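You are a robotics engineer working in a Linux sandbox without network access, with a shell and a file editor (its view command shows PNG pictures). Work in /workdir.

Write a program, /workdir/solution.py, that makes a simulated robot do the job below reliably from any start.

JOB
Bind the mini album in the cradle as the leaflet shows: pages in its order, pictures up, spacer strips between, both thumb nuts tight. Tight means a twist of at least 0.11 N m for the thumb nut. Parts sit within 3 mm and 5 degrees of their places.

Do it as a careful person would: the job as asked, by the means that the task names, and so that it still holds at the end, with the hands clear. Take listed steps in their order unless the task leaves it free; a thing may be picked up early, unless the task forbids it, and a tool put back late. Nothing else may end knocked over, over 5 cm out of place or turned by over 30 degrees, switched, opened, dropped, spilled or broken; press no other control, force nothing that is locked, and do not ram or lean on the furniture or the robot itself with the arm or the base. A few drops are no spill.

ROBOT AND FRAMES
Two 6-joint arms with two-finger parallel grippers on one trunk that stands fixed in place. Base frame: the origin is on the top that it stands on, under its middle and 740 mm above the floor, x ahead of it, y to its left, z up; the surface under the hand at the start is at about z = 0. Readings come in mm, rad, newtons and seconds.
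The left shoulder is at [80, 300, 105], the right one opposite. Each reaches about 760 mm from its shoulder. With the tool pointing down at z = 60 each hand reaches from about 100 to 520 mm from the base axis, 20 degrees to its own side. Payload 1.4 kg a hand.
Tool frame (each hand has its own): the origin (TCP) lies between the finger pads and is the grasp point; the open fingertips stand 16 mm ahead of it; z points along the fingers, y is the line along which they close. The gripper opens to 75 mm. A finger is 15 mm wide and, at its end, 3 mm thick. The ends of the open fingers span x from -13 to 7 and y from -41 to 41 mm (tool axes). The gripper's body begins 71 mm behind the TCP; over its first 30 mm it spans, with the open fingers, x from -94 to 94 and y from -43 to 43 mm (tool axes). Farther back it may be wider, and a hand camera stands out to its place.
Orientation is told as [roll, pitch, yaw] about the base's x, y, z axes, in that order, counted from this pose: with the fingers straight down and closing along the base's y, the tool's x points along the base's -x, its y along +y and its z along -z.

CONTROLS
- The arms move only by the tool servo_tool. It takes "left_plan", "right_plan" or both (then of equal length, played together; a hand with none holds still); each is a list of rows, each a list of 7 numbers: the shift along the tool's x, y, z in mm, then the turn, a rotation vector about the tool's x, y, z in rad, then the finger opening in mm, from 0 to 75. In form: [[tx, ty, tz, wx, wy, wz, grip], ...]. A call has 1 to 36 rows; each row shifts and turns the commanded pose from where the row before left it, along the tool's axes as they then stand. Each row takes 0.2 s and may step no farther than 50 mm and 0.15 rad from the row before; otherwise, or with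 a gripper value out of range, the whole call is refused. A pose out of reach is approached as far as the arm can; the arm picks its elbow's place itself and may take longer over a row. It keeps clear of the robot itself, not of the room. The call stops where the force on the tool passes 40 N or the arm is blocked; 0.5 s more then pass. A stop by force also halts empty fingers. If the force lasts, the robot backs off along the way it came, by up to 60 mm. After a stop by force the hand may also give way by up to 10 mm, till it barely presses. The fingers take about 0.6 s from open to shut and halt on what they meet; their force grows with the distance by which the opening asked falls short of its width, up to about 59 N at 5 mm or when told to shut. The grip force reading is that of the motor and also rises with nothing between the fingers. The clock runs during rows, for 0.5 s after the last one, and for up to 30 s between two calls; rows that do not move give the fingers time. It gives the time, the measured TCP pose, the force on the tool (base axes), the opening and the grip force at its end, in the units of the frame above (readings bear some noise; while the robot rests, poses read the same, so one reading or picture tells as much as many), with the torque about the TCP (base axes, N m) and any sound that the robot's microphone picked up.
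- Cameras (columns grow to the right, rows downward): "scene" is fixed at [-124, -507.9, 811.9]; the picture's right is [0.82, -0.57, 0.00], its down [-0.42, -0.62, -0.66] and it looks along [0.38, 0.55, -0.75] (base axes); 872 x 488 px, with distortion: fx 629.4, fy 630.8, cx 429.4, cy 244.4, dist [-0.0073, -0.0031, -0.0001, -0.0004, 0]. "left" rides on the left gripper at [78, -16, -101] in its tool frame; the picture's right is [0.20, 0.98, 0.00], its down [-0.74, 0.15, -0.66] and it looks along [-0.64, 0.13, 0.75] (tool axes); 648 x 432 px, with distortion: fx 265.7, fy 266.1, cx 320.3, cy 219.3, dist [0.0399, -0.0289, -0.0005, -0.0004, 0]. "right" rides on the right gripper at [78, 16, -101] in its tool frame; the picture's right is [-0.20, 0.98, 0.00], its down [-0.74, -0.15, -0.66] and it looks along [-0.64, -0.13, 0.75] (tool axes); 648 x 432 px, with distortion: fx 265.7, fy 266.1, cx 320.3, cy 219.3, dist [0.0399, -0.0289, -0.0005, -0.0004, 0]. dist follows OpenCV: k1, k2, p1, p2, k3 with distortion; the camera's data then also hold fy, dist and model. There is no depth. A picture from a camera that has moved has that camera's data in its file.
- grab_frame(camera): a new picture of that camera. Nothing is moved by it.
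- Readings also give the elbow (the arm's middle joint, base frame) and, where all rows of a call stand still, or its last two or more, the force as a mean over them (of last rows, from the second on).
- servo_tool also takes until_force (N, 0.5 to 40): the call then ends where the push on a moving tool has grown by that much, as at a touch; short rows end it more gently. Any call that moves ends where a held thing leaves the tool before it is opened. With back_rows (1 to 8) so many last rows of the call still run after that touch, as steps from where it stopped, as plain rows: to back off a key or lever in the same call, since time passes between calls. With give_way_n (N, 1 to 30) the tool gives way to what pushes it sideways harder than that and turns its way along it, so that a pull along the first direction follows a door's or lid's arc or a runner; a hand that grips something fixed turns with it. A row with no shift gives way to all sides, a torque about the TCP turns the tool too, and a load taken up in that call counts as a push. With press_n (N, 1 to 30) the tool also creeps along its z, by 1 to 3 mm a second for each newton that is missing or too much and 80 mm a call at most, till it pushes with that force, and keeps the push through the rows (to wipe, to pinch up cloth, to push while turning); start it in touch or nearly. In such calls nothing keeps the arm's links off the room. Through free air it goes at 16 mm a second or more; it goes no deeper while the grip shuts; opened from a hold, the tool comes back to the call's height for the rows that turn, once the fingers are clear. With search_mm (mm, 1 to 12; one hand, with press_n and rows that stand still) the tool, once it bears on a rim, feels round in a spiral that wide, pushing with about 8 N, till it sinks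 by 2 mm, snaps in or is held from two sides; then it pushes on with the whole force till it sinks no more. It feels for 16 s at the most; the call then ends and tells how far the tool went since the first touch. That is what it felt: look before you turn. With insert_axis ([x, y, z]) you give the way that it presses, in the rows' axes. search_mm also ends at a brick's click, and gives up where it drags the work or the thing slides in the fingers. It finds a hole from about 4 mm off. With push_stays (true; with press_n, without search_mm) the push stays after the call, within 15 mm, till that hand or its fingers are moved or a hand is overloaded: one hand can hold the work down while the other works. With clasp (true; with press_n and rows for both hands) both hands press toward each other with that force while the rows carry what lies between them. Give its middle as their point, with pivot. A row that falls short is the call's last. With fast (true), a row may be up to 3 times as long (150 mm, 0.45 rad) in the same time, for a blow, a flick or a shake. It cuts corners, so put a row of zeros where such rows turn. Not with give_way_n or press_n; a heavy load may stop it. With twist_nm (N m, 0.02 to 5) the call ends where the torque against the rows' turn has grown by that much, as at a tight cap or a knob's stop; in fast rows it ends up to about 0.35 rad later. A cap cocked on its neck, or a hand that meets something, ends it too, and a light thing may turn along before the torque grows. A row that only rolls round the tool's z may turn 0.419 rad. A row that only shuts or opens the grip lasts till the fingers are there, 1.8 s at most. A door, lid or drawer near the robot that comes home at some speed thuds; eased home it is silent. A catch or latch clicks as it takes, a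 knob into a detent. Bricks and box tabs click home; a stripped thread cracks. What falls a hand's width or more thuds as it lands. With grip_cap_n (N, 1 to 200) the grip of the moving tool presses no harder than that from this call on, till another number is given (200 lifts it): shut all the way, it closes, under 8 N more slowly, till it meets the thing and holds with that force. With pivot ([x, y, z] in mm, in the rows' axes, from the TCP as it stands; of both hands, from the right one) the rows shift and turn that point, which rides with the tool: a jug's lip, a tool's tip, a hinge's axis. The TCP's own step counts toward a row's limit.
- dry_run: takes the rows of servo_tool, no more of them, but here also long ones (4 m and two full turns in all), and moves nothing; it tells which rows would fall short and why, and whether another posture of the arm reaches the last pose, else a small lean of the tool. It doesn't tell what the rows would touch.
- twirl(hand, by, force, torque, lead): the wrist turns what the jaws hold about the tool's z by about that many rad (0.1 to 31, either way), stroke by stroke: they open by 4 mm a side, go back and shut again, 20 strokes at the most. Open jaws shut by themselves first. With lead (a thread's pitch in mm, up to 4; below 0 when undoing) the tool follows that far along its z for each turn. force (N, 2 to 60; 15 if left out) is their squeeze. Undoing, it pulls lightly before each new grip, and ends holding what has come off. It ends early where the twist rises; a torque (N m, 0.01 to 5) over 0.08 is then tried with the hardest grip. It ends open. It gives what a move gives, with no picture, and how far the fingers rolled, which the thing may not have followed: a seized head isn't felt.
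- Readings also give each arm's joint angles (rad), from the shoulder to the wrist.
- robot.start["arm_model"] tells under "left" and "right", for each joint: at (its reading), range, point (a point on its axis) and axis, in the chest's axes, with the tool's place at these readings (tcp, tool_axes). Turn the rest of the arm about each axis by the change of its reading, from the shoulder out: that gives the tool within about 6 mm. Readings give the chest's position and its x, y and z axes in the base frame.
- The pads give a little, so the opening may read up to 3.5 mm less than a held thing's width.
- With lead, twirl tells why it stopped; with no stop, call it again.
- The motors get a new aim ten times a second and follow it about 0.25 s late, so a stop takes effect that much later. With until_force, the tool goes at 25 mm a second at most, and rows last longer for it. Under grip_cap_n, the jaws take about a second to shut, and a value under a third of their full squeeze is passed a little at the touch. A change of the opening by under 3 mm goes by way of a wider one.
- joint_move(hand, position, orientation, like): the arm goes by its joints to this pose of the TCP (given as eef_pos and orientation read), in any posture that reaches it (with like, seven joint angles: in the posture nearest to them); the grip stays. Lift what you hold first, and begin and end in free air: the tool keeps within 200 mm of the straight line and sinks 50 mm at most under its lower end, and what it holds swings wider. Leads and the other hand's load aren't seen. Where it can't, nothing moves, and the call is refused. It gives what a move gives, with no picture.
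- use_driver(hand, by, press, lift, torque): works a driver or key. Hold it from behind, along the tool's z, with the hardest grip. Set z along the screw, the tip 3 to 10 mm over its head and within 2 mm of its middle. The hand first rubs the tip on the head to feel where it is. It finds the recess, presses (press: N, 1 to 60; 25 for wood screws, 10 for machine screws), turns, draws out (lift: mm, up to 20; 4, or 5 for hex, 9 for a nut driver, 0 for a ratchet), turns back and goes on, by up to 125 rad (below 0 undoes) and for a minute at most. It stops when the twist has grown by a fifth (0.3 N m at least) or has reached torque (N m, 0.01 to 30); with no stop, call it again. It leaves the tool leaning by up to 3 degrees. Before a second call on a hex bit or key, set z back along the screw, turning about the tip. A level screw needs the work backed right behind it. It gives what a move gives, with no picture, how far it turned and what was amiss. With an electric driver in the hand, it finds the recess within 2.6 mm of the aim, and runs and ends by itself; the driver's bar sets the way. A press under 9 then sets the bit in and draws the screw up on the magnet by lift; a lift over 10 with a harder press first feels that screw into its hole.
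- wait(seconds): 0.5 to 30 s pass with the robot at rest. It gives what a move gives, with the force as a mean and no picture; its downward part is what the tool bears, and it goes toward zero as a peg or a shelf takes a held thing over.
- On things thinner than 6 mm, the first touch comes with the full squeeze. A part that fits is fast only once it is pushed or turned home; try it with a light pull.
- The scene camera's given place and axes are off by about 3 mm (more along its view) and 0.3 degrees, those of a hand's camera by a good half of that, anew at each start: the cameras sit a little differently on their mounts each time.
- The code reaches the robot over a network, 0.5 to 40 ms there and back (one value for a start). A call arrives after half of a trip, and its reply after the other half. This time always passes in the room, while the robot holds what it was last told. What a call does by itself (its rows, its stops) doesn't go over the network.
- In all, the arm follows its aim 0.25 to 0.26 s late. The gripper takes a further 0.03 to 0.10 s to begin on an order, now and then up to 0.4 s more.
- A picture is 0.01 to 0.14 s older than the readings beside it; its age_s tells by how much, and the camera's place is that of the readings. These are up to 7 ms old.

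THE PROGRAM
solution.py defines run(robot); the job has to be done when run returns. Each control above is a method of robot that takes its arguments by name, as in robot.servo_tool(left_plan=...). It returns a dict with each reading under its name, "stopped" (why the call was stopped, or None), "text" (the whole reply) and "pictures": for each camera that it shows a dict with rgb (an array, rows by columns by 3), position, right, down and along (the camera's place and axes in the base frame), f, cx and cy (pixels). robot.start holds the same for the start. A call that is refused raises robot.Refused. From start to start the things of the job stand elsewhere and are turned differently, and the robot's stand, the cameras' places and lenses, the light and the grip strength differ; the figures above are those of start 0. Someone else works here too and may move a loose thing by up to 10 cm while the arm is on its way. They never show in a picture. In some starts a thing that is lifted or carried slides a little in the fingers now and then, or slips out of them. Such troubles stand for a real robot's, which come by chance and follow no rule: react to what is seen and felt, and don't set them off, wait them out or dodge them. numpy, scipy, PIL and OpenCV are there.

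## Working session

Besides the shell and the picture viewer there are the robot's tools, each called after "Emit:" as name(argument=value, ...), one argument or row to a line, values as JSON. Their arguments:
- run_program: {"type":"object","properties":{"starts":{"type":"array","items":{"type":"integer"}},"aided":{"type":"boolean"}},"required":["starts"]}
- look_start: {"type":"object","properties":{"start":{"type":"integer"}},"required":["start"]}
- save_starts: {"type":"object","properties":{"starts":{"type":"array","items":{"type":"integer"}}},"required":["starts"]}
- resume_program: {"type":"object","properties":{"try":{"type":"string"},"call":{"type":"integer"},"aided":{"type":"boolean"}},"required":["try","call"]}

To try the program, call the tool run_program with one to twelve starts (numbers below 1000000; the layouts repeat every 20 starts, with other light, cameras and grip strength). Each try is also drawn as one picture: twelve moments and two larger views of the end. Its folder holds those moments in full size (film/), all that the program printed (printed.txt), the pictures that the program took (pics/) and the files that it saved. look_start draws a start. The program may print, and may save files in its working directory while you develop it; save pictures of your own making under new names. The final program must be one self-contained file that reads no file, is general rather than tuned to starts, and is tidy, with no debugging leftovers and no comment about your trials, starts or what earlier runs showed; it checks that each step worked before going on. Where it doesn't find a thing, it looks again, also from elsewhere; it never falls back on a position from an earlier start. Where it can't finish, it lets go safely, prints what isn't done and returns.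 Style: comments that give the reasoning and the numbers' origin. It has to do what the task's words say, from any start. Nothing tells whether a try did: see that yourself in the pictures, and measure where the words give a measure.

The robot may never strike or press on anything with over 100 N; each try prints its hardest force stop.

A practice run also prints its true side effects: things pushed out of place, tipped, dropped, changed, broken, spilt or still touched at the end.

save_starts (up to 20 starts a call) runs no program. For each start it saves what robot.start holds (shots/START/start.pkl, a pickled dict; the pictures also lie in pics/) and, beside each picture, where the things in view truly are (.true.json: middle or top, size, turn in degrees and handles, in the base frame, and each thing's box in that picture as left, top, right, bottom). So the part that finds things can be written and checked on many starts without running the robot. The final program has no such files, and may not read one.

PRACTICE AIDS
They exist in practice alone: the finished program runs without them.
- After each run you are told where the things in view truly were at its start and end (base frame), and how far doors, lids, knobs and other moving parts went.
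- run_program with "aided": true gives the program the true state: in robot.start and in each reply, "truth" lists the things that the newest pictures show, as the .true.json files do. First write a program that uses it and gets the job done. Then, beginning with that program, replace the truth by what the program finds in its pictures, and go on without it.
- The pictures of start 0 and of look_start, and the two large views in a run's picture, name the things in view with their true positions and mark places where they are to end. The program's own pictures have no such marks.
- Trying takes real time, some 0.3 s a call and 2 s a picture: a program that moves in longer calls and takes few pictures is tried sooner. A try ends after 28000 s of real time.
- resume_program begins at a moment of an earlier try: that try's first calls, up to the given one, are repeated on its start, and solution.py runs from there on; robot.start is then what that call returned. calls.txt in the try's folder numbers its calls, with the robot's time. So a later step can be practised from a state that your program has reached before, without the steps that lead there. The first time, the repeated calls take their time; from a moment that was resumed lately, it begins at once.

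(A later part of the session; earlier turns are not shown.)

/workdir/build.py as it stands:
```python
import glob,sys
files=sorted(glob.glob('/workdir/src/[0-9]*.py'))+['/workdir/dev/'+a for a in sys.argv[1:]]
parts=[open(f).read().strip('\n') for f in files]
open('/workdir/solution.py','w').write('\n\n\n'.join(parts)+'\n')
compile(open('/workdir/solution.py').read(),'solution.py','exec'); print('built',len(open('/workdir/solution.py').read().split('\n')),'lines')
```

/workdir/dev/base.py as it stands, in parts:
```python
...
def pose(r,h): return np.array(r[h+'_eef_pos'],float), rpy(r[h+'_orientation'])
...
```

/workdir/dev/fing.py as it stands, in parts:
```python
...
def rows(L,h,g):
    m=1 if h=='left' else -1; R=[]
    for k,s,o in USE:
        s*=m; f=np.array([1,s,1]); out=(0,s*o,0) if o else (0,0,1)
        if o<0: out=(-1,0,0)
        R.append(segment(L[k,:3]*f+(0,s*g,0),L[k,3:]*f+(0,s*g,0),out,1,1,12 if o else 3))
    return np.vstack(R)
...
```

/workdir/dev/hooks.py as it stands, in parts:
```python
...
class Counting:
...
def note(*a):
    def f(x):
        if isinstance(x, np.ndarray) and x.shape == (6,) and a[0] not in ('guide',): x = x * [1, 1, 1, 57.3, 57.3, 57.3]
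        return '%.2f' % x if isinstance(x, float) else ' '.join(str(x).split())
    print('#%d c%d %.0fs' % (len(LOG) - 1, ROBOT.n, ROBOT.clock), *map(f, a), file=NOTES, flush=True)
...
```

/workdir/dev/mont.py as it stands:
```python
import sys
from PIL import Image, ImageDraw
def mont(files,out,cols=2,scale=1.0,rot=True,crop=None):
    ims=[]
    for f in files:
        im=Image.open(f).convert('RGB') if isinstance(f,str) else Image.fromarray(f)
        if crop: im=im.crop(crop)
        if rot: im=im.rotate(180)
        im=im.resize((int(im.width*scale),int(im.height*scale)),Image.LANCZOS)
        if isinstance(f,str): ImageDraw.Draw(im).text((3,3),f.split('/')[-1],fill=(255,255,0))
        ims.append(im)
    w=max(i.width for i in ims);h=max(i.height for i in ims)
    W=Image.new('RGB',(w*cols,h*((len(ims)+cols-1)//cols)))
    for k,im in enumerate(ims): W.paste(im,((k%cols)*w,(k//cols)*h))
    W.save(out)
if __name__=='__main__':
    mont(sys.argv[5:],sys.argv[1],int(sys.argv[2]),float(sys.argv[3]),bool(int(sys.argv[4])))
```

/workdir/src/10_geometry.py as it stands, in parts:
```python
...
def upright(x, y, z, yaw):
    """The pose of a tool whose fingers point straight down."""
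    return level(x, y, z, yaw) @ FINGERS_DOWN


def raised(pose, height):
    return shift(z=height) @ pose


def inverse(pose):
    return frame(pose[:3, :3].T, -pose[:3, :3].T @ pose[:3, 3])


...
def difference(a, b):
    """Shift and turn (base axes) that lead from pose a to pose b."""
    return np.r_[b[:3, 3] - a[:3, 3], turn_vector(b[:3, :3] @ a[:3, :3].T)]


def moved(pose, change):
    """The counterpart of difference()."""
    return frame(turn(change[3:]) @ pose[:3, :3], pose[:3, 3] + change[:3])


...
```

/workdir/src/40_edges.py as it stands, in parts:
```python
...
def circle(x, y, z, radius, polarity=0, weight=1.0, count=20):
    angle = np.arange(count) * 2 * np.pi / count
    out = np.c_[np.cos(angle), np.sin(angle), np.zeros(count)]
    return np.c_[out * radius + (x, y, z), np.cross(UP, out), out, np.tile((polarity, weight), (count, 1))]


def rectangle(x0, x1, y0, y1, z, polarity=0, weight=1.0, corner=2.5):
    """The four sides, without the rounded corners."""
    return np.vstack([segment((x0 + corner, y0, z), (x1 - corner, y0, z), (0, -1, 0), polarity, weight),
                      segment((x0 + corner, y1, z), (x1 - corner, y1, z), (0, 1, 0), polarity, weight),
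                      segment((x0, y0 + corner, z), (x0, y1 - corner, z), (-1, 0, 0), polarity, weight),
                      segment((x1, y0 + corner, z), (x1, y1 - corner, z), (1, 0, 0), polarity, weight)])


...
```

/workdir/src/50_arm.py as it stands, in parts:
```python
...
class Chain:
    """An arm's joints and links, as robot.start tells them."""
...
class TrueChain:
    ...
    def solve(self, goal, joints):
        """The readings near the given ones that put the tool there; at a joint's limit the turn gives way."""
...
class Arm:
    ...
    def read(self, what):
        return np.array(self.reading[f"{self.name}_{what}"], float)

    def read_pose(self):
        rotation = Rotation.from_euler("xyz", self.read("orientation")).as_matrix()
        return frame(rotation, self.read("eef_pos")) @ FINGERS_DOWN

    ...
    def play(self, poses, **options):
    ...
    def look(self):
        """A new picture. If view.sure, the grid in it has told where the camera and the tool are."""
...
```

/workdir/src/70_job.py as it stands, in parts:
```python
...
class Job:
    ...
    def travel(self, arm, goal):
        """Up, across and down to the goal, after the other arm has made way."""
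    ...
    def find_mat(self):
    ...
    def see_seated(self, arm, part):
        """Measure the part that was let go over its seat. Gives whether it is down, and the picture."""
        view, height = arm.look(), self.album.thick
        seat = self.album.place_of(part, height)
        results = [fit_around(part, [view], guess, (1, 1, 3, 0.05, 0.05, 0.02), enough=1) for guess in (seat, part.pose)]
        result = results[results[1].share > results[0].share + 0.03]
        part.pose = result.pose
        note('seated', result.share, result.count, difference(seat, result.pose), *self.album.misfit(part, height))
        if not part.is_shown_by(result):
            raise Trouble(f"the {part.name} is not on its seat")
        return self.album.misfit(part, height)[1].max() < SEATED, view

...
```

```bash
cd /workdir; sed -i 's/result = results\[results\[1\].share > results\[0\].share + 0.03\]/result = results[int(results[1].share > results[0].share + 0.03)]/' src/70_job.py
cat > dev/ident0.py <<'E'
def run(robot):
    global ROBOT
    ROBOT = Counting(robot)
    job = Job(ROBOT)
    job.find_mat()
    rng = np.random.default_rng(1)
    out = []
    for arm in (job.right, job.left):
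        job.travel(arm, job.mat @ upright(-60, arm.side * 20, 125, 0))
        arm.look(); arm.look()
        c0 = arm.command.copy(); x = np.zeros(6)
        for k in range(130):
            mode = k // 26
            size = rng.choice([0.4, 1, 2.5])
            x = 0.9 * x + rng.normal(size=6) * size * np.array([1, 1, 1, .003, .003, .003])
            before = arm.command.copy()
            goal = moved(c0, x)
            if mode == 0: poses, opt = [goal], {}
            elif mode == 1: poses, opt = [goal], dict(until_force=20)
            elif mode == 2: poses, opt = [moved(before, difference(before, goal) * s) for s in (.25, .5, .75, 1)], {}
            elif mode == 3: poses, opt = [goal] * 4, {}
            else:
                # a wobble that dies away
                q = arm.true.chain.pose(arm.joints)[1]
                poses, opt = [moved(goal, q @ (np.array([1, 1, -1, 1, 1, 1]) * a * 1e-3)) for a in (12, -9, 6, -4, 2, 0)], {}
            arm.play(poses, **opt)
            view = arm.look()
            out.append(dict(arm=arm.name, mode=mode, command=arm.command.copy(), read=arm.read_pose(), q=arm.read('joint angles'), joints=arm.joints, cam=view.pose if view.sure else None,
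                            told=view.told, mount=arm.mount, force=arm.read('contact_force'), moment=arm.read('moment'), stopped=arm.reading['stopped'], chain=arm.chain.__dict__, clock=arm.reading['clock']))
    pickle.dump(out, open('ident.pkl', 'wb'))
E
python build.py hooks.py ident0.py
```

```text
built 1746 lines
```

Emit:
run_program(
  starts=[24,21],
  aided=true,
)

```text
start 24: the program ran to its end; ended at 345 s after 530 calls; force stops 0; side effects: none; picture: runs/025_start24/film.png
truly, at the start (base frame, mm): binding cradle middle [280.0, 70.0, 23.0], turned -90.0 degrees; post cover middle [275.0, -245.0, 42.0], turned -90.0 degrees; spacer strip middle [232.0, -95.0, 22.0], turned -89.0 degrees; album page middle [385.0, 231.0, 23.0], turned -87.0 degrees; spacer strip middle [286.0, -95.0, 22.0], turned -92.0 degrees; album page middle [275.0, 381.0, 23.0], turned -89.0 degrees; spacer strip middle [340.0, -95.0, 22.0], turned -90.0 degrees; album page middle [385.0, 381.0, 23.0], turned -91.0 degrees; spacer strip middle [394.0, -95.0, 22.0], turned -88.0 degrees; album page middle [275.0, 231.0, 23.0], turned -93.0 degrees; spacer strip middle [448.0, -95.0, 22.0], turned -91.0 degrees; patterned cover middle [385.0, -245.0, 22.0], turned -92.0 degrees; thumb nut middle [410.0, 105.0, 14.0], turned 90.0 degrees; thumb nut middle [391.0, 34.0, 14.0], turned -76.0 degrees; drying rest middle [330.0, -245.0, 14.0], turned -90.0 degrees; drying rest middle [330.0, 235.0, 14.0], turned -90.0 degrees
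truly, at the end (base frame, mm): binding cradle middle [280.0, 70.0, 23.0], turned -90.0 degrees; post cover middle [275.0, -245.0, 42.0], turned -90.0 degrees; spacer strip middle [232.0, -95.0, 22.0], turned -89.0 degrees; album page middle [385.0, 231.0, 23.0], turned -87.0 degrees; spacer strip middle [286.0, -95.0, 22.0], turned -92.0 degrees; album page middle [275.0, 381.0, 23.0], turned -89.0 degrees; spacer strip middle [340.0, -95.0, 22.0], turned -90.0 degrees; album page middle [385.0, 381.0, 23.0], turned -91.0 degrees; spacer strip middle [394.0, -95.0, 22.0], turned -88.0 degrees; album page middle [275.0, 231.0, 23.0], turned -93.0 degrees; spacer strip middle [448.0, -95.0, 22.0], turned -91.0 degrees; patterned cover middle [385.0, -245.0, 22.0], turned -92.0 degrees; thumb nut middle [410.0, 105.0, 14.0], turned 90.0 degrees; thumb nut middle [391.0, 34.0, 14.0], turned -76.0 degrees; project board middle [340.0, 70.0, 4.0], turned -90.0 degrees; drying rest middle [330.0, 235.0, 14.0], turned -90.0 degrees

start 21: the program ran to its end; ended at 345 s after 530 calls; force stops 0; side effects: none; picture: runs/025_start21/film.png
truly, at the start (base frame, mm): binding cradle middle [248.0, 68.0, 23.0], turned 171.0 degrees; post cover middle [225.0, -245.0, 42.0], turned -90.0 degrees; spacer strip middle [182.0, -95.0, 22.0], turned -89.0 degrees; album page middle [335.0, 231.0, 23.0], turned -87.0 degrees; spacer strip middle [236.0, -95.0, 22.0], turned -92.0 degrees; album page middle [225.0, 381.0, 23.0], turned -89.0 degrees; spacer strip middle [290.0, -95.0, 22.0], turned -90.0 degrees; album page middle [335.0, 381.0, 23.0], turned -91.0 degrees; spacer strip middle [344.0, -95.0, 22.0], turned -88.0 degrees; album page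 middle [225.0, 231.0, 23.0], turned -93.0 degrees; spacer strip middle [398.0, -95.0, 22.0], turned -91.0 degrees; patterned cover middle [335.0, -245.0, 22.0], turned -92.0 degrees; thumb nut middle [360.0, 105.0, 14.0], turned 90.0 degrees; thumb nut middle [360.0, 35.0, 14.0], turned 90.0 degrees; drying rest middle [280.0, -245.0, 14.0], turned -90.0 degrees; drying rest middle [280.0, 235.0, 14.0], turned -90.0 degrees
truly, at the end (base frame, mm): binding cradle middle [248.0, 68.0, 23.0], turned 171.0 degrees; post cover middle [225.0, -245.0, 42.0], turned -90.0 degrees; spacer strip middle [182.0, -95.0, 22.0], turned -89.0 degrees; album page middle [335.0, 231.0, 23.0], turned -87.0 degrees; spacer strip middle [236.0, -95.0, 22.0], turned -92.0 degrees; album page middle [225.0, 381.0, 23.0], turned -89.0 degrees; spacer strip middle [290.0, -95.0, 22.0], turned -90.0 degrees; album page middle [335.0, 381.0, 23.0], turned -91.0 degrees; spacer strip middle [344.0, -95.0, 22.0], turned -88.0 degrees; album page middle [225.0, 231.0, 23.0], turned -93.0 degrees; spacer strip middle [398.0, -95.0, 22.0], turned -91.0 degrees; patterned cover middle [335.0, -245.0, 22.0], turned -92.0 degrees; thumb nut middle [360.0, 105.0, 14.0], turned 90.0 degrees; thumb nut middle [360.0, 35.0, 14.0], turned 90.0 degrees; project board middle [290.0, 70.0, 4.0], turned -90.0 degrees; drying rest middle [280.0, 235.0, 14.0], turned -90.0 degrees
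```

```bash
cd /workdir; cat > dev/id1.py <<'E'
from lib import *
import matplotlib; matplotlib.use('Agg'); import matplotlib.pyplot as plt
def load(run):
    D=pickle.load(open(f'/workdir/runs/{run}/ident.pkl','rb')); out={}
    for name in('right','left'):
        d=[x for x in D if x['arm']==name]; ch=Chain.__new__(Chain); ch.__dict__.update(d[0]['chain'])
        def ik(T,q):
            for _ in range(4):
                P,J=ch.pose(q); q=q+np.linalg.solve(J,difference(P,T))
            return q
        qc=np.array([ik(x['command'],x['joints']) for x in d]); q=np.array([ik(x['read'],x['joints']) for x in d]); qr=np.array([np.array(x['q'])[Chain.TURNING] for x in d])
        out[name]=dict(d=d,ch=ch,qc=qc,q=q,qr=qr,mode=np.array([x['mode'] for x in d]))
    return out
if __name__=='__main__':
    fig,ax=plt.subplots(4,6,figsize=(18,11))
    for i,(run,name) in enumerate(product(('025_start24','025_start21'),('right','left'))):
        o=load(run)[name]; qc,q=o['qc']*1e3,o['q']*1e3
        for j in range(6):
            ax[i,j].scatter((qc[1:,j]-q[:-1,j]),(q[1:,j]-q[:-1,j]),c=o['mode'][1:],cmap='tab10',vmin=0,vmax=9,s=10); ax[i,j].grid(); ax[i,j].set_title(f'{run[4:]} {name} j{j}'); ax[i,j].axline((0,0),slope=1,lw=.5)
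    plt.tight_layout(); plt.savefig('/workdir/pics/id1.png',dpi=80)
E
cd dev; python id1.py
```

```text
Traceback (most recent call last):
  File "/workdir/dev/id1.py", line 2, in <module>
    import matplotlib; matplotlib.use('Agg'); import matplotlib.pyplot as plt
    ^^^^^^^^^^^^^^^^^
ModuleNotFoundError: No module named 'matplotlib'
```

View /workdir/pics/id1.png

```text
The path /workdir/pics/id1.png does not exist. Please provide a valid path.
```

```bash
cd /workdir; cat > dev/plot.py <<'E'
import numpy as np, cv2
PAL=[(0,0,255),(255,128,0),(0,160,0),(200,0,200),(0,0,0),(0,180,180),(150,80,0)]
def scatter(x,y,c=None,title='',size=300,diag=True,lim=None):
    im=np.full((size,size,3),255,np.uint8); x,y=np.asarray(x),np.asarray(y)
    lx,ly=lim or [np.abs(np.r_[x,y]).max()*1.05+1e-9]*2
    P=lambda a,b:(int(size/2+a/lx*size/2),int(size/2-b/ly*size/2))
    cv2.line(im,P(-lx,0),P(lx,0),(200,200,200)); cv2.line(im,P(0,-ly),P(0,ly),(200,200,200))
    if diag: cv2.line(im,P(-lx,-lx),P(lx,lx),(200,200,200))
    for k,(a,b) in enumerate(zip(x,y)): cv2.circle(im,P(a,b),2,PAL[int(c[k])%7 if c is not None else 0],-1)
    cv2.putText(im,f'{title} +-{lx:.1f},{ly:.1f}',(3,12),0,.42,(0,0,0),1,cv2.LINE_AA); cv2.rectangle(im,(0,0),(size-1,size-1),(0,0,0))
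    return im
def grid(rows,path): cv2.imwrite(path,np.vstack([np.hstack(r) for r in rows])[...,::-1])
E
python - <<'E'
s=open('/workdir/dev/id1.py').read()
s=s.replace("import matplotlib; matplotlib.use('Agg'); import matplotlib.pyplot as plt","from plot import *")
s=s[:s.index("    fig,ax")]+'''    rows=[]
    for i,(run,name) in enumerate(product(('025_start24','025_start21'),('right','left'))):
        o=load(run)[name]; qc,q=o['qc']*1e3,o['q']*1e3
        rows.append([scatter(qc[1:,j]-q[:-1,j],q[1:,j]-q[:-1,j],o['mode'][1:],f'{run[4:]} {name} j{j}') for j in range(6)])
    grid(rows,'/workdir/pics/id1.png')
'''
open('/workdir/dev/id1.py','w').write(s)
E
cd dev; python id1.py
```

```text
(no output)
```

View /workdir/pics/id1.png

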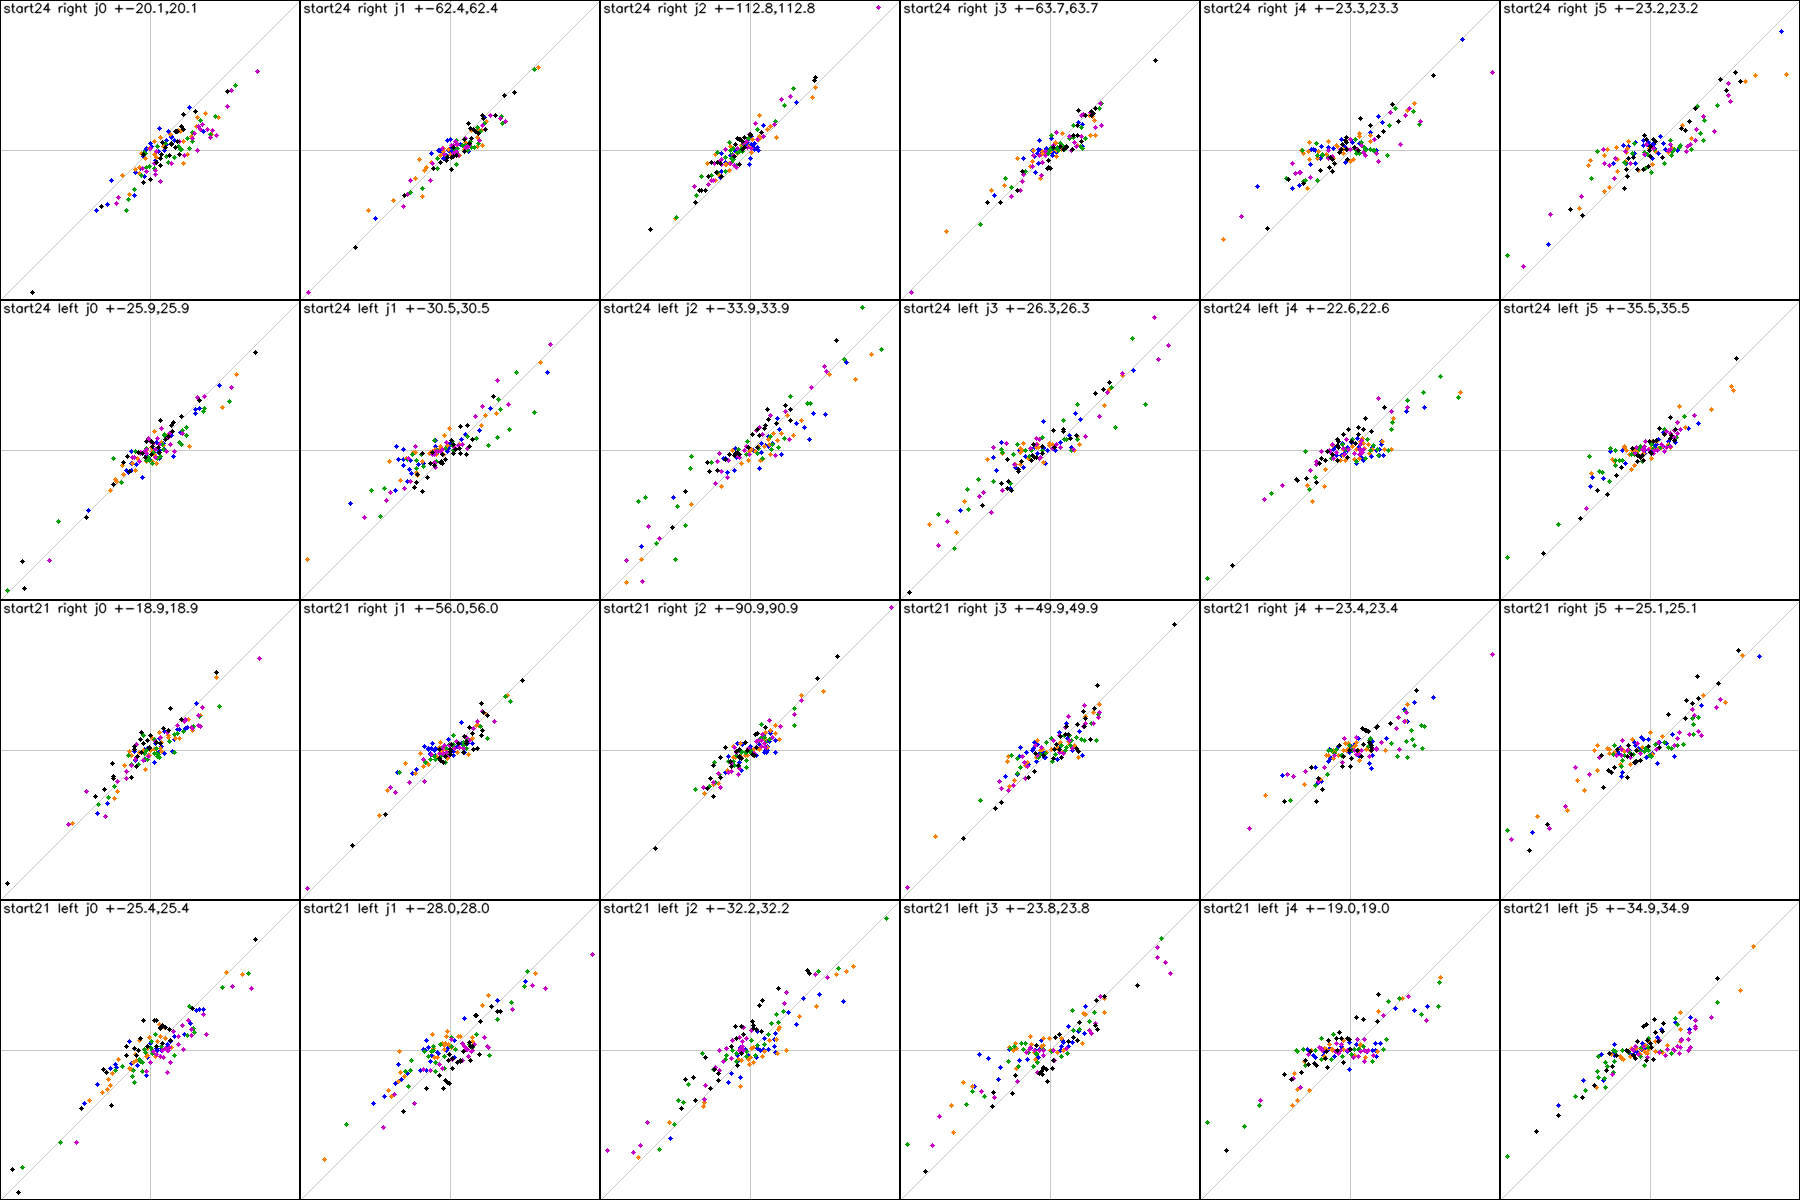

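```bash
cd /workdir/dev; cat > id2.py <<'E'
from id1 import *
for run,name in product(('025_start24','025_start21'),('right','left')):
    o=load(run)[name]; d=o['d']
    ok=[x['cam'] is not None for x in d]; print(run,name,sum(ok))
    T=[x['cam']@inverse(d[-1]['mount']) for x in d]
    dt=np.array([difference(a,b) for a,b in zip(T,T[1:])]); S=[1,1,1,1e3,1e3,1e3]
    dr=np.array([difference(a['read'],b['read']) for a,b in zip(d,d[1:])])
    dc=np.array([difference(a['command'],b['command']) for a,b in zip(d,d[1:])])
    dtold=np.array([difference(a['told']@inverse(d[-1]['mount']),b['told']@inverse(d[-1]['mount'])) for a,b in zip(d,d[1:])])
    print(' true-read',(dt-dr).std(0)*S,' told-read',(dtold-dr).std(0)*S)
    for m in range(5):
        k=o['mode'][1:]==m
        e=np.array([difference(x['command'],x['read']) for x in d])[1:][k]; e2=np.array([difference(x['command'],t) for x,t in zip(d,T)])[1:][k]
        print('  mode',m,'dt-dc',(dt-dc)[k].std(0)*S,'| read-cmd mean',e.mean(0)*S,'sd',e.std(0)*S,'| true-cmd sd',e2.std(0)*S)
    print(' q(pose)-q(read) sd',(o['q']-o['qr']).std(0)*1e3)
E
python id2.py
```

```text
025_start24 right 130
 true-read [0.59 0.42 0.33 1.19 1.22 1.69]  told-read [0.22 0.23 0.21 0.72 0.83 0.84]
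  mode 0 dt-dc [0.78 0.85 1.11 5.25 2.67 2.55] | read-cmd mean [ 0.18 -0.98 -0.75 -3.91  0.61 -1.46] sd [0.54 0.63 0.85 3.88 2.36 2.76] | true-cmd sd [0.57 0.79 1.02 4.56 2.73 2.65]
  mode 1 dt-dc [0.58 0.77 1.22 4.65 4.43 4.56] | read-cmd mean [ 0.51 -1.3  -0.86 -3.71  0.39 -2.84] sd [0.85 0.56 0.75 3.32 4.33 4.01] | true-cmd sd [0.96 0.83 1.   3.84 4.96 4.09]
  mode 2 dt-dc [0.76 0.87 1.34 4.37 4.87 2.77] | read-cmd mean [ 0.39 -1.67 -0.48 -1.82  1.5  -1.9 ] sd [0.58 0.65 0.82 3.71 3.49 3.7 ] | true-cmd sd [0.78 0.88 1.07 4.44 4.27 3.37]
  mode 3 dt-dc [0.7  0.76 1.51 4.03 4.31 2.98] | read-cmd mean [ 0.7  -1.59 -0.87 -1.96  2.   -3.06] sd [0.56 0.78 0.82 3.65 4.29 3.28] | true-cmd sd [0.77 0.92 1.08 3.97 4.83 2.91]
  mode 4 dt-dc [0.71 0.7  1.35 5.25 3.75 2.34] | read-cmd mean [ 0.27 -1.3  -1.26 -3.    1.41 -1.72] sd [0.54 0.44 0.94 2.6  2.16 1.44] | true-cmd sd [0.46 0.54 1.04 3.05 2.64 1.56]
 q(pose)-q(read) sd [0.7  1.17 1.93 1.36 0.91 0.91]
025_start24 left 130
 true-read [0.48 0.47 0.22 1.31 1.32 2.03]  told-read [0.19 0.19 0.21 0.89 0.92 0.85]
  mode 0 dt-dc [0.93 1.   0.51 3.05 3.15 2.76] | read-cmd mean [ 0.05 -0.06 -0.39  0.82  4.12  2.12] sd [0.65 0.55 0.35 2.44 2.88 2.78] | true-cmd sd [0.92 0.86 0.42 2.76 3.13 2.4 ]
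  mode 1 dt-dc [1.05 0.65 0.78 3.94 4.45 3.24] | read-cmd mean [ 0.08 -0.15 -0.15  0.37  3.26  1.93] sd [0.61 0.53 0.5  2.86 3.74 3.51] | true-cmd sd [0.92 0.75 0.61 3.26 4.1  3.63]
  mode 2 dt-dc [0.76 0.7  0.79 3.46 3.48 3.71] | read-cmd mean [-0.4   0.4  -0.22  1.39  3.89  4.48] sd [0.68 0.58 0.67 3.38 3.21 2.65] | true-cmd sd [0.84 0.92 0.68 3.79 3.27 3.21]
  mode 3 dt-dc [0.44 0.52 0.75 3.15 2.78 1.86] | read-cmd mean [-0.26  0.57 -0.65  3.4   2.77 -0.13] sd [0.36 0.65 0.47 2.98 2.5  2.7 ] | true-cmd sd [0.5  0.66 0.53 3.45 2.6  2.34]
  mode 4 dt-dc [0.42 0.58 0.56 2.66 2.33 2.2 ] | read-cmd mean [-0.57  0.66 -0.46  3.6   1.75  0.3 ] sd [0.33 0.37 0.38 1.58 1.68 2.25] | true-cmd sd [0.29 0.42 0.4  1.47 1.74 1.71]
 q(pose)-q(read) sd [0.7  0.97 1.09 1.03 0.9  0.92]
025_start21 right 130
 true-read [0.57 0.32 0.27 1.34 1.26 1.61]  told-read [0.21 0.18 0.18 0.86 0.98 0.86]
  mode 0 dt-dc [0.8  0.66 1.17 4.19 4.16 2.63] | read-cmd mean [ 0.34  0.31 -0.49 -1.01  1.64 -1.73] sd [0.33 0.61 0.78 3.7  3.39 2.99] | true-cmd sd [0.73 0.68 0.99 3.95 3.73 2.98]
  mode 1 dt-dc [0.84 0.72 0.91 4.46 4.38 3.64] | read-cmd mean [ 0.18  0.12 -0.53 -1.58  0.98 -4.22] sd [0.53 0.45 0.66 3.97 3.95 3.13] | true-cmd sd [0.62 0.72 0.94 4.6  4.69 3.08]
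  mode 2 dt-dc [0.65 0.85 0.79 4.87 4.22 2.99] | read-cmd mean [-0.04  0.3  -0.13  2.02  2.42 -1.39] sd [0.72 0.56 0.64 3.95 4.7  3.12] | true-cmd sd [1.05 0.69 0.81 5.11 5.42 2.82]
  mode 3 dt-dc [0.72 0.75 1.25 3.76 3.41 3.19] | read-cmd mean [ 0.04  0.12 -0.11  0.22  1.49 -1.87] sd [0.54 0.55 0.82 3.97 3.31 3.93] | true-cmd sd [0.83 0.76 0.99 4.31 4.02 4.07]
  mode 4 dt-dc [0.53 0.48 0.8  3.33 3.5  1.58] | read-cmd mean [-0.63  0.13 -0.21  0.31  0.74 -0.96] sd [0.46 0.38 0.49 2.39 2.18 2.19] | true-cmd sd [0.47 0.33 0.55 2.72 2.47 1.78]
 q(pose)-q(read) sd [0.65 1.02 1.58 1.37 0.82 0.79]
025_start21 left 130
 true-read [0.47 0.4  0.2  1.21 1.15 2.19]  told-read [0.22 0.19 0.21 0.78 0.81 0.88]
  mode 0 dt-dc [1.1  0.92 0.55 3.65 2.77 2.92] | read-cmd mean [ 0.15 -0.14 -0.14  1.72  1.63  3.63] sd [0.64 0.48 0.54 2.91 2.56 3.54] | true-cmd sd [0.94 0.73 0.54 3.24 2.61 3.62]
  mode 1 dt-dc [0.97 0.91 0.54 3.89 3.65 3.85] | read-cmd mean [ 0.08 -0.08  0.04  2.34  0.61  0.4 ] sd [0.51 0.62 0.36 2.4  3.48 2.92] | true-cmd sd [0.75 0.72 0.43 2.93 3.7  3.6 ]
  mode 2 dt-dc [0.75 0.74 0.61 3.93 4.24 3.45] | read-cmd mean [-0.3   0.7  -0.39  3.64  2.08  4.35] sd [0.44 0.78 0.45 3.9  3.57 3.12] | true-cmd sd [0.7  0.92 0.57 4.64 3.77 2.91]
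  mode 3 dt-dc [0.57 0.54 0.58 3.64 3.43 2.52] | read-cmd mean [ 0.06  1.39 -0.01  0.59  0.19  0.06] sd [0.57 0.57 0.37 3.43 3.02 3.62] | true-cmd sd [0.75 0.75 0.4  3.97 3.48 3.36]
  mode 4 dt-dc [0.41 0.36 0.38 2.72 1.92 2.48] | read-cmd mean [-0.63  0.38 -0.32  1.94 -1.68  1.87] sd [0.37 0.54 0.31 1.52 1.57 2.19] | true-cmd sd [0.4  0.54 0.31 2.05 1.54 2.07]
 q(pose)-q(read) sd [0.71 0.88 1.15 0.96 0.78 0.83]
```

```bash
cd /workdir; cat > dev/ident1.py <<'E'
def run(robot):
    global ROBOT
    ROBOT = Counting(robot)
    job = Job(ROBOT)
    job.find_mat()
    rng = np.random.default_rng(1)
    out = []
    for arm in (job.right, job.left):
        job.travel(arm, job.mat @ upright(-60, arm.side * 20, 125, 0))
        arm.look(); arm.look()
        c0 = arm.command.copy(); x = np.zeros(6)
        def rec(mode, phase):
            view = arm.look()
            out.append(dict(arm=arm.name, mode=mode, phase=phase, command=arm.command.copy(), read=arm.read_pose(), q=arm.read('joint angles'), joints=arm.joints, cam=view.pose if view.sure else None,
                            told=view.told, mount=arm.mount, force=arm.read('contact_force'), moment=arm.read('moment'), stopped=arm.reading['stopped'], chain=arm.chain.__dict__, clock=arm.reading['clock']))
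        for k in range(72):
            mode = k // 12
            x = 0.5 * x + rng.normal(size=6) * np.array([1, 1, 1, .003, .003, .003])
            goal = moved(c0, x)
            J = arm.chain.pose(arm.joints)[1]
            up = np.linalg.solve(J, [0, 0, 1, 0, 0, 0])
            sign = np.where(np.abs(up) > 4e-4, np.sign(up), 1)
            if k == 0: note(arm.name, list(up * 1e3))
            back = 5 * up
            back = sign * np.maximum(np.abs(back), np.array([8, 14, 14, 14, 14, 14]) * 1e-3)
            at = lambda s: moved(goal, J @ (back * s))
            if mode == 0: poses = [at(s) for s in (1, 1, 0)]
            elif mode == 1: poses = [at(s) for s in (1, 1, .75, .5, .25, 0)]
            elif mode == 2: poses = [at(s) for s in (1.5, 1.5, 1, .6, .3, .15, .07, 0, 0)]
            elif mode == 3: poses = [at(s) for s in (1, -.8, .65, -.5, .4, -.3, .2, -.1, 0)]
            elif mode == 4: poses = [at(s) for s in (1, 1, -.5, -.5, .3, .3, 0)]
            else: poses = [raised(goal, 5), raised(goal, 5), raised(goal, 2.5), goal]
            arm.play(poses); rec(mode, 0)
            arm.play([raised(goal, -1.25), raised(goal, -2.5)]); rec(mode, 1)
            arm.play([raised(goal, -3.75), raised(goal, -5)]); rec(mode, 2)
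    pickle.dump(out, open('ident.pkl', 'wb'))
E
python build.py hooks.py ident1.py
```

```text
built 1752 lines
```

Emit:
run_program(
  starts=[24,22],
  aided=true,
)

```text
start 24: the program ran to its end; ended at 587 s after 874 calls; force stops 0; side effects: none; picture: runs/026_start24/film.png
truly, at the start (base frame, mm): binding cradle middle [280.0, 70.0, 23.0], turned -90.0 degrees; post cover middle [275.0, -245.0, 42.0], turned -90.0 degrees; spacer strip middle [232.0, -95.0, 22.0], turned -89.0 degrees; album page middle [385.0, 231.0, 23.0], turned -87.0 degrees; spacer strip middle [286.0, -95.0, 22.0], turned -92.0 degrees; album page middle [275.0, 381.0, 23.0], turned -89.0 degrees; spacer strip middle [340.0, -95.0, 22.0], turned -90.0 degrees; album page middle [385.0, 381.0, 23.0], turned -91.0 degrees; spacer strip middle [394.0, -95.0, 22.0], turned -88.0 degrees; album page middle [275.0, 231.0, 23.0], turned -93.0 degrees; spacer strip middle [448.0, -95.0, 22.0], turned -91.0 degrees; patterned cover middle [385.0, -245.0, 22.0], turned -92.0 degrees; thumb nut middle [410.0, 105.0, 14.0], turned 90.0 degrees; thumb nut middle [391.0, 34.0, 14.0], turned -76.0 degrees; drying rest middle [330.0, -245.0, 14.0], turned -90.0 degrees; drying rest middle [330.0, 235.0, 14.0], turned -90.0 degrees
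truly, at the end (base frame, mm): binding cradle middle [280.0, 70.0, 23.0], turned -90.0 degrees; post cover middle [275.0, -245.0, 42.0], turned -90.0 degrees; spacer strip middle [232.0, -95.0, 22.0], turned -89.0 degrees; album page middle [385.0, 231.0, 23.0], turned -87.0 degrees; spacer strip middle [286.0, -95.0, 22.0], turned -92.0 degrees; album page middle [275.0, 381.0, 23.0], turned -89.0 degrees; spacer strip middle [340.0, -95.0, 22.0], turned -90.0 degrees; album page middle [385.0, 381.0, 23.0], turned -91.0 degrees; spacer strip middle [394.0, -95.0, 22.0], turned -88.0 degrees; album page middle [275.0, 231.0, 23.0], turned -93.0 degrees; spacer strip middle [448.0, -95.0, 22.0], turned -91.0 degrees; patterned cover middle [385.0, -245.0, 22.0], turned -92.0 degrees; thumb nut middle [410.0, 105.0, 14.0], turned 90.0 degrees; thumb nut middle [391.0, 34.0, 14.0], turned -76.0 degrees; project board middle [340.0, 70.0, 4.0], turned -90.0 degrees; drying rest middle [330.0, 235.0, 14.0], turned -90.0 degrees

start 22: the program ran to its end; ended at 576 s after 874 calls; force stops 0; side effects: none; picture: runs/026_start22/film.png
truly, at the start (base frame, mm): binding cradle middle [230.0, -80.0, 23.0], turned -90.0 degrees; post cover middle [225.0, -395.0, 42.0], turned -90.0 degrees; spacer strip middle [182.0, -245.0, 22.0], turned -89.0 degrees; album page middle [335.0, 81.0, 23.0], turned -87.0 degrees; spacer strip middle [236.0, -245.0, 22.0], turned -92.0 degrees; album page middle [225.0, 231.0, 23.0], turned -89.0 degrees; spacer strip middle [290.0, -245.0, 22.0], turned -90.0 degrees; album page middle [335.0, 231.0, 23.0], turned -91.0 degrees; spacer strip middle [344.0, -245.0, 22.0], turned -88.0 degrees; album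 page middle [225.0, 81.0, 23.0], turned -93.0 degrees; spacer strip middle [398.0, -245.0, 22.0], turned -91.0 degrees; patterned cover middle [335.0, -395.0, 22.0], turned -92.0 degrees; thumb nut middle [351.0, -28.0, 14.0], turned 14.0 degrees; thumb nut middle [367.0, -130.0, 14.0], turned -36.0 degrees; drying rest middle [290.0, -245.0, 14.0], turned -90.0 degrees; drying rest middle [280.0, 235.0, 14.0], turned -90.0 degrees
truly, at the end (base frame, mm): binding cradle middle [230.0, -80.0, 23.0], turned -90.0 degrees; post cover middle [225.0, -395.0, 42.0], turned -90.0 degrees; spacer strip middle [182.0, -245.0, 22.0], turned -89.0 degrees; album page middle [335.0, 81.0, 23.0], turned -87.0 degrees; spacer strip middle [236.0, -245.0, 22.0], turned -92.0 degrees; album page middle [225.0, 231.0, 23.0], turned -89.0 degrees; spacer strip middle [290.0, -245.0, 22.0], turned -90.0 degrees; album page middle [335.0, 231.0, 23.0], turned -91.0 degrees; spacer strip middle [344.0, -245.0, 22.0], turned -88.0 degrees; album page middle [225.0, 81.0, 23.0], turned -93.0 degrees; spacer strip middle [398.0, -245.0, 22.0], turned -91.0 degrees; patterned cover middle [335.0, -395.0, 22.0], turned -92.0 degrees; thumb nut middle [351.0, -28.0, 14.0], turned 14.0 degrees; thumb nut middle [367.0, -130.0, 14.0], turned -36.0 degrees; project board middle [290.0, -80.0, 4.0], turned -90.0 degrees; drying rest middle [280.0, -395.0, 14.0], turned -90.0 degrees
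```

```bash
cd /workdir/dev; cat ../runs/026_start2?/notes.txt | cut -c1-200; cat > id3.py <<'E'
from id1 import *
np.set_printoptions(precision=2,suppress=True,linewidth=220)
for run,name in product(('026_start24','026_start22'),('right','left')):
    o=load(run)[name]; d=o['d']
    T=[x['cam']@inverse(d[-1]['mount']) for x in d]; S=np.array([1,1,1,1e3,1e3,1e3])
    e=np.array([difference(x['command'],t) for x,t in zip(d,T)])*S
    e=e.reshape(6,12,3,6); print(run,name)
    for m in range(6):
        print('  mode',m,'repeat sd',np.diff(e[m,:,0],axis=0).std(0)/2**.5,'| down1 mean',(e[m,:,1]-e[m,:,0]).mean(0)[:3],'sd',(e[m,:,1]-e[m,:,0]).std(0)[:3],'| down2 mean',(e[m,:,2]-e[m,:,0]).mean(0)[:3],'sd',(e[m,:,2]-e[m,:,0]).std(0)[:3])
E
python id3.py
```

```text
#4 c6 3s right [np.float64(-6.388021017502772e-16), np.float64(0.09548451893787949), np.float64(-4.067477857326251), np.float64(3.971993338388372), np.float64(2.4794517690969755e-16), np.float64(1.409
#222 c442 295s left [np.float64(3.8733871934735056e-16), np.float64(0.9298256003902416), np.float64(-5.475913398986811), np.float64(4.546087798596571), np.float64(-5.492196726345111e-16), np.float64(1
#4 c6 4s right [np.float64(-7.639957242080238e-17), np.float64(1.6411876915862167), np.float64(-6.84434714963047), np.float64(5.2031594580442535), np.float64(-7.162407162072337e-17), np.float64(4.5032
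#222 c442 300s left [np.float64(8.101507145252699e-16), np.float64(0.20553804387410218), np.float64(-4.227946091125536), np.float64(4.022408047251434), np.float64(6.955157131536075e-18), np.float64(5.
026_start24 right
  mode 0 repeat sd [0.69 0.53 0.78 2.66 2.08 2.95] | down1 mean [-0.03 -0.45  0.54] sd [0.4  0.35 0.88] | down2 mean [-0.05 -0.63  0.41] sd [0.58 0.68 1.13]
  mode 1 repeat sd [0.32 0.4  1.22 2.14 1.09 2.67] | down1 mean [-0.07 -0.49 -0.26] sd [0.31 0.28 0.98] | down2 mean [ 0.3  -0.07 -0.15] sd [1.2  1.91 1.18]
  mode 2 repeat sd [0.51 0.49 0.64 2.78 1.59 1.62] | down1 mean [-0.07 -0.67 -0.11] sd [0.27 0.44 0.69] | down2 mean [ 0.01 -0.71  0.09] sd [0.31 0.47 0.84]
  mode 3 repeat sd [1.49 1.05 1.09 3.84 2.21 1.82] | down1 mean [-0.7  -0.95 -0.77] sd [0.25 0.3  0.77] | down2 mean [-0.25 -0.54 -1.27] sd [1.58 1.43 1.29]
  mode 4 repeat sd [0.43 0.57 1.05 3.5  1.98 2.37] | down1 mean [-0.63 -0.68 -0.59] sd [0.41 0.51 0.92] | down2 mean [-0.74 -0.78 -1.46] sd [0.51 0.65 1.27]
  mode 5 repeat sd [0.61 0.58 1.36 3.43 2.32 1.84] | down1 mean [-0.2  -0.15 -0.84] sd [0.2  0.34 1.16] | down2 mean [-0.27 -0.19 -0.81] sd [0.3  0.35 1.22]
026_start24 left
  mode 0 repeat sd [0.33 0.25 0.39 1.78 1.18 2.2 ] | down1 mean [-0.23  0.28  0.6 ] sd [0.42 0.29 0.58] | down2 mean [-0.2   0.3   0.82] sd [0.48 0.31 0.57]
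  mode 1 repeat sd [0.46 0.53 0.65 2.12 0.66 2.73] | down1 mean [-0.01  0.28  0.68] sd [0.51 0.38 0.69] | down2 mean [0.09 0.38 0.85] sd [0.44 0.44 0.7 ]
  mode 2 repeat sd [1.05 0.6  1.37 2.03 2.15 2.18] | down1 mean [0.08 0.15 0.39] sd [0.42 0.39 0.64] | down2 mean [0.45 0.45 0.16] sd [1.2  0.79 1.77]
  mode 3 repeat sd [0.43 0.35 0.3  1.52 2.05 1.82] | down1 mean [-0.27  0.21  0.69] sd [0.28 0.24 0.52] | down2 mean [-0.48  0.34  0.64] sd [0.22 0.18 0.51]
  mode 4 repeat sd [0.83 0.96 1.42 1.56 2.47 2.4 ] | down1 mean [-0.24  0.75 -0.14] sd [1.11 1.04 1.49] | down2 mean [-0.43  0.77 -0.48] sd [0.99 1.03 2.17]
  mode 5 repeat sd [0.52 0.57 0.61 1.66 1.82 1.84] | down1 mean [-0.16  0.06 -0.23] sd [0.31 0.37 0.59] | down2 mean [-0.27  0.14  0.08] sd [0.46 0.39 0.71]
026_start22 right
  mode 0 repeat sd [0.45 0.43 0.36 1.03 1.43 2.92] | down1 mean [-0.15 -0.3   0.4 ] sd [0.38 0.31 0.45] | down2 mean [ 0.18 -0.11  0.89] sd [0.49 0.42 0.46]
  mode 1 repeat sd [0.46 0.34 0.41 1.41 1.09 1.93] | down1 mean [ 0.19 -0.02  0.62] sd [0.37 0.41 0.6 ] | down2 mean [0.43 0.23 0.95] sd [0.49 0.54 0.8 ]
  mode 2 repeat sd [0.35 0.99 1.15 1.28 1.06 2.71] | down1 mean [ 0.11 -0.07  0.38] sd [0.39 0.31 0.64] | down2 mean [ 0.22 -0.42  0.02] sd [0.34 1.39 1.66]
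  mode 3 repeat sd [0.42 0.22 0.44 1.45 1.27 1.98] | down1 mean [-0.29 -0.28  0.75] sd [0.34 0.28 0.37] | down2 mean [-0.25 -0.24  1.12] sd [0.53 0.45 0.72]
  mode 4 repeat sd [0.39 0.33 0.48 1.09 0.94 2.39] | down1 mean [-0.49 -0.45  0.56] sd [0.4  0.35 0.62] | down2 mean [-0.49 -0.42  0.63] sd [0.41 0.35 0.63]
  mode 5 repeat sd [0.39 0.92 1.28 1.89 2.51 2.08] | down1 mean [-0.24 -0.19 -0.21] sd [0.31 0.29 0.5 ] | down2 mean [-0.24 -0.18  0.04] sd [0.29 0.3  0.79]
026_start22 left
  mode 0 repeat sd [0.64 0.36 0.4  3.26 2.03 1.07] | down1 mean [-0.15  0.43  0.05] sd [0.34 0.34 0.69] | down2 mean [-0.13  0.51  0.02] sd [0.33 0.41 0.44]
  mode 1 repeat sd [0.74 0.23 0.5  5.2  2.04 3.41] | down1 mean [-0.18  0.38  0.26] sd [0.38 0.3  0.56] | down2 mean [-0.15  0.46 -0.09] sd [0.46 0.46 0.74]
  mode 2 repeat sd [0.43 0.4  0.48 3.11 1.95 1.7 ] | down1 mean [0.14 0.22 0.9 ] sd [0.41 0.45 0.77] | down2 mean [0.21 0.34 0.88] sd [0.44 0.32 0.93]
  mode 3 repeat sd [1.31 0.75 0.66 3.28 4.74 2.36] | down1 mean [-0.33  0.73 -0.13] sd [0.35 0.53 0.63] | down2 mean [-0.35  0.77 -0.47] sd [0.34 0.54 0.5 ]
  mode 4 repeat sd [0.52 0.26 0.85 1.98 2.5  2.6 ] | down1 mean [-0.33  0.5   0.21] sd [0.2  0.29 0.74] | down2 mean [-0.46  0.65 -0.56] sd [0.26 0.4  0.77]
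  mode 5 repeat sd [0.44 0.46 0.76 1.23 1.27 1.73] | down1 mean [-0.17  0.34 -0.5 ] sd [0.28 0.48 1.22] | down2 mean [-0.15  0.33 -0.93] sd [0.28 0.49 1.2 ]
```

```bash
cd /workdir/dev; cat > id4.py <<'E'
from id1 import *
rows=[]
for run,name in product(('026_start24','026_start22'),('right','left')):
    o=load(run)[name]; d=o['d']
    T=[x['cam']@inverse(d[-1]['mount']) for x in d]; S=np.array([1,1,1,1e3,1e3,1e3])
    e=np.array([difference(x['command'],t) for x,t in zip(d,T)])*S
    r=np.array([difference(x['command'],x['read']) for x in d])*S
    t=np.arange(len(d))-len(d)/2; ph=[x['phase'] for x in d]
    rows.append([scatter(t,r[:,a],ph,f'{run[4:]} {name} read-cmd {a}',diag=False,lim=(110,8)) for a in range(3)]+[scatter(t,(e-r)[:,a]-np.median((e-r)[:,a]),ph,f'true-read {a}',diag=False,lim=(110,3)) for a in range(3)])
grid(rows,'/workdir/pics/id4.png')
E
python id4.py
```

```text
(no output)
```

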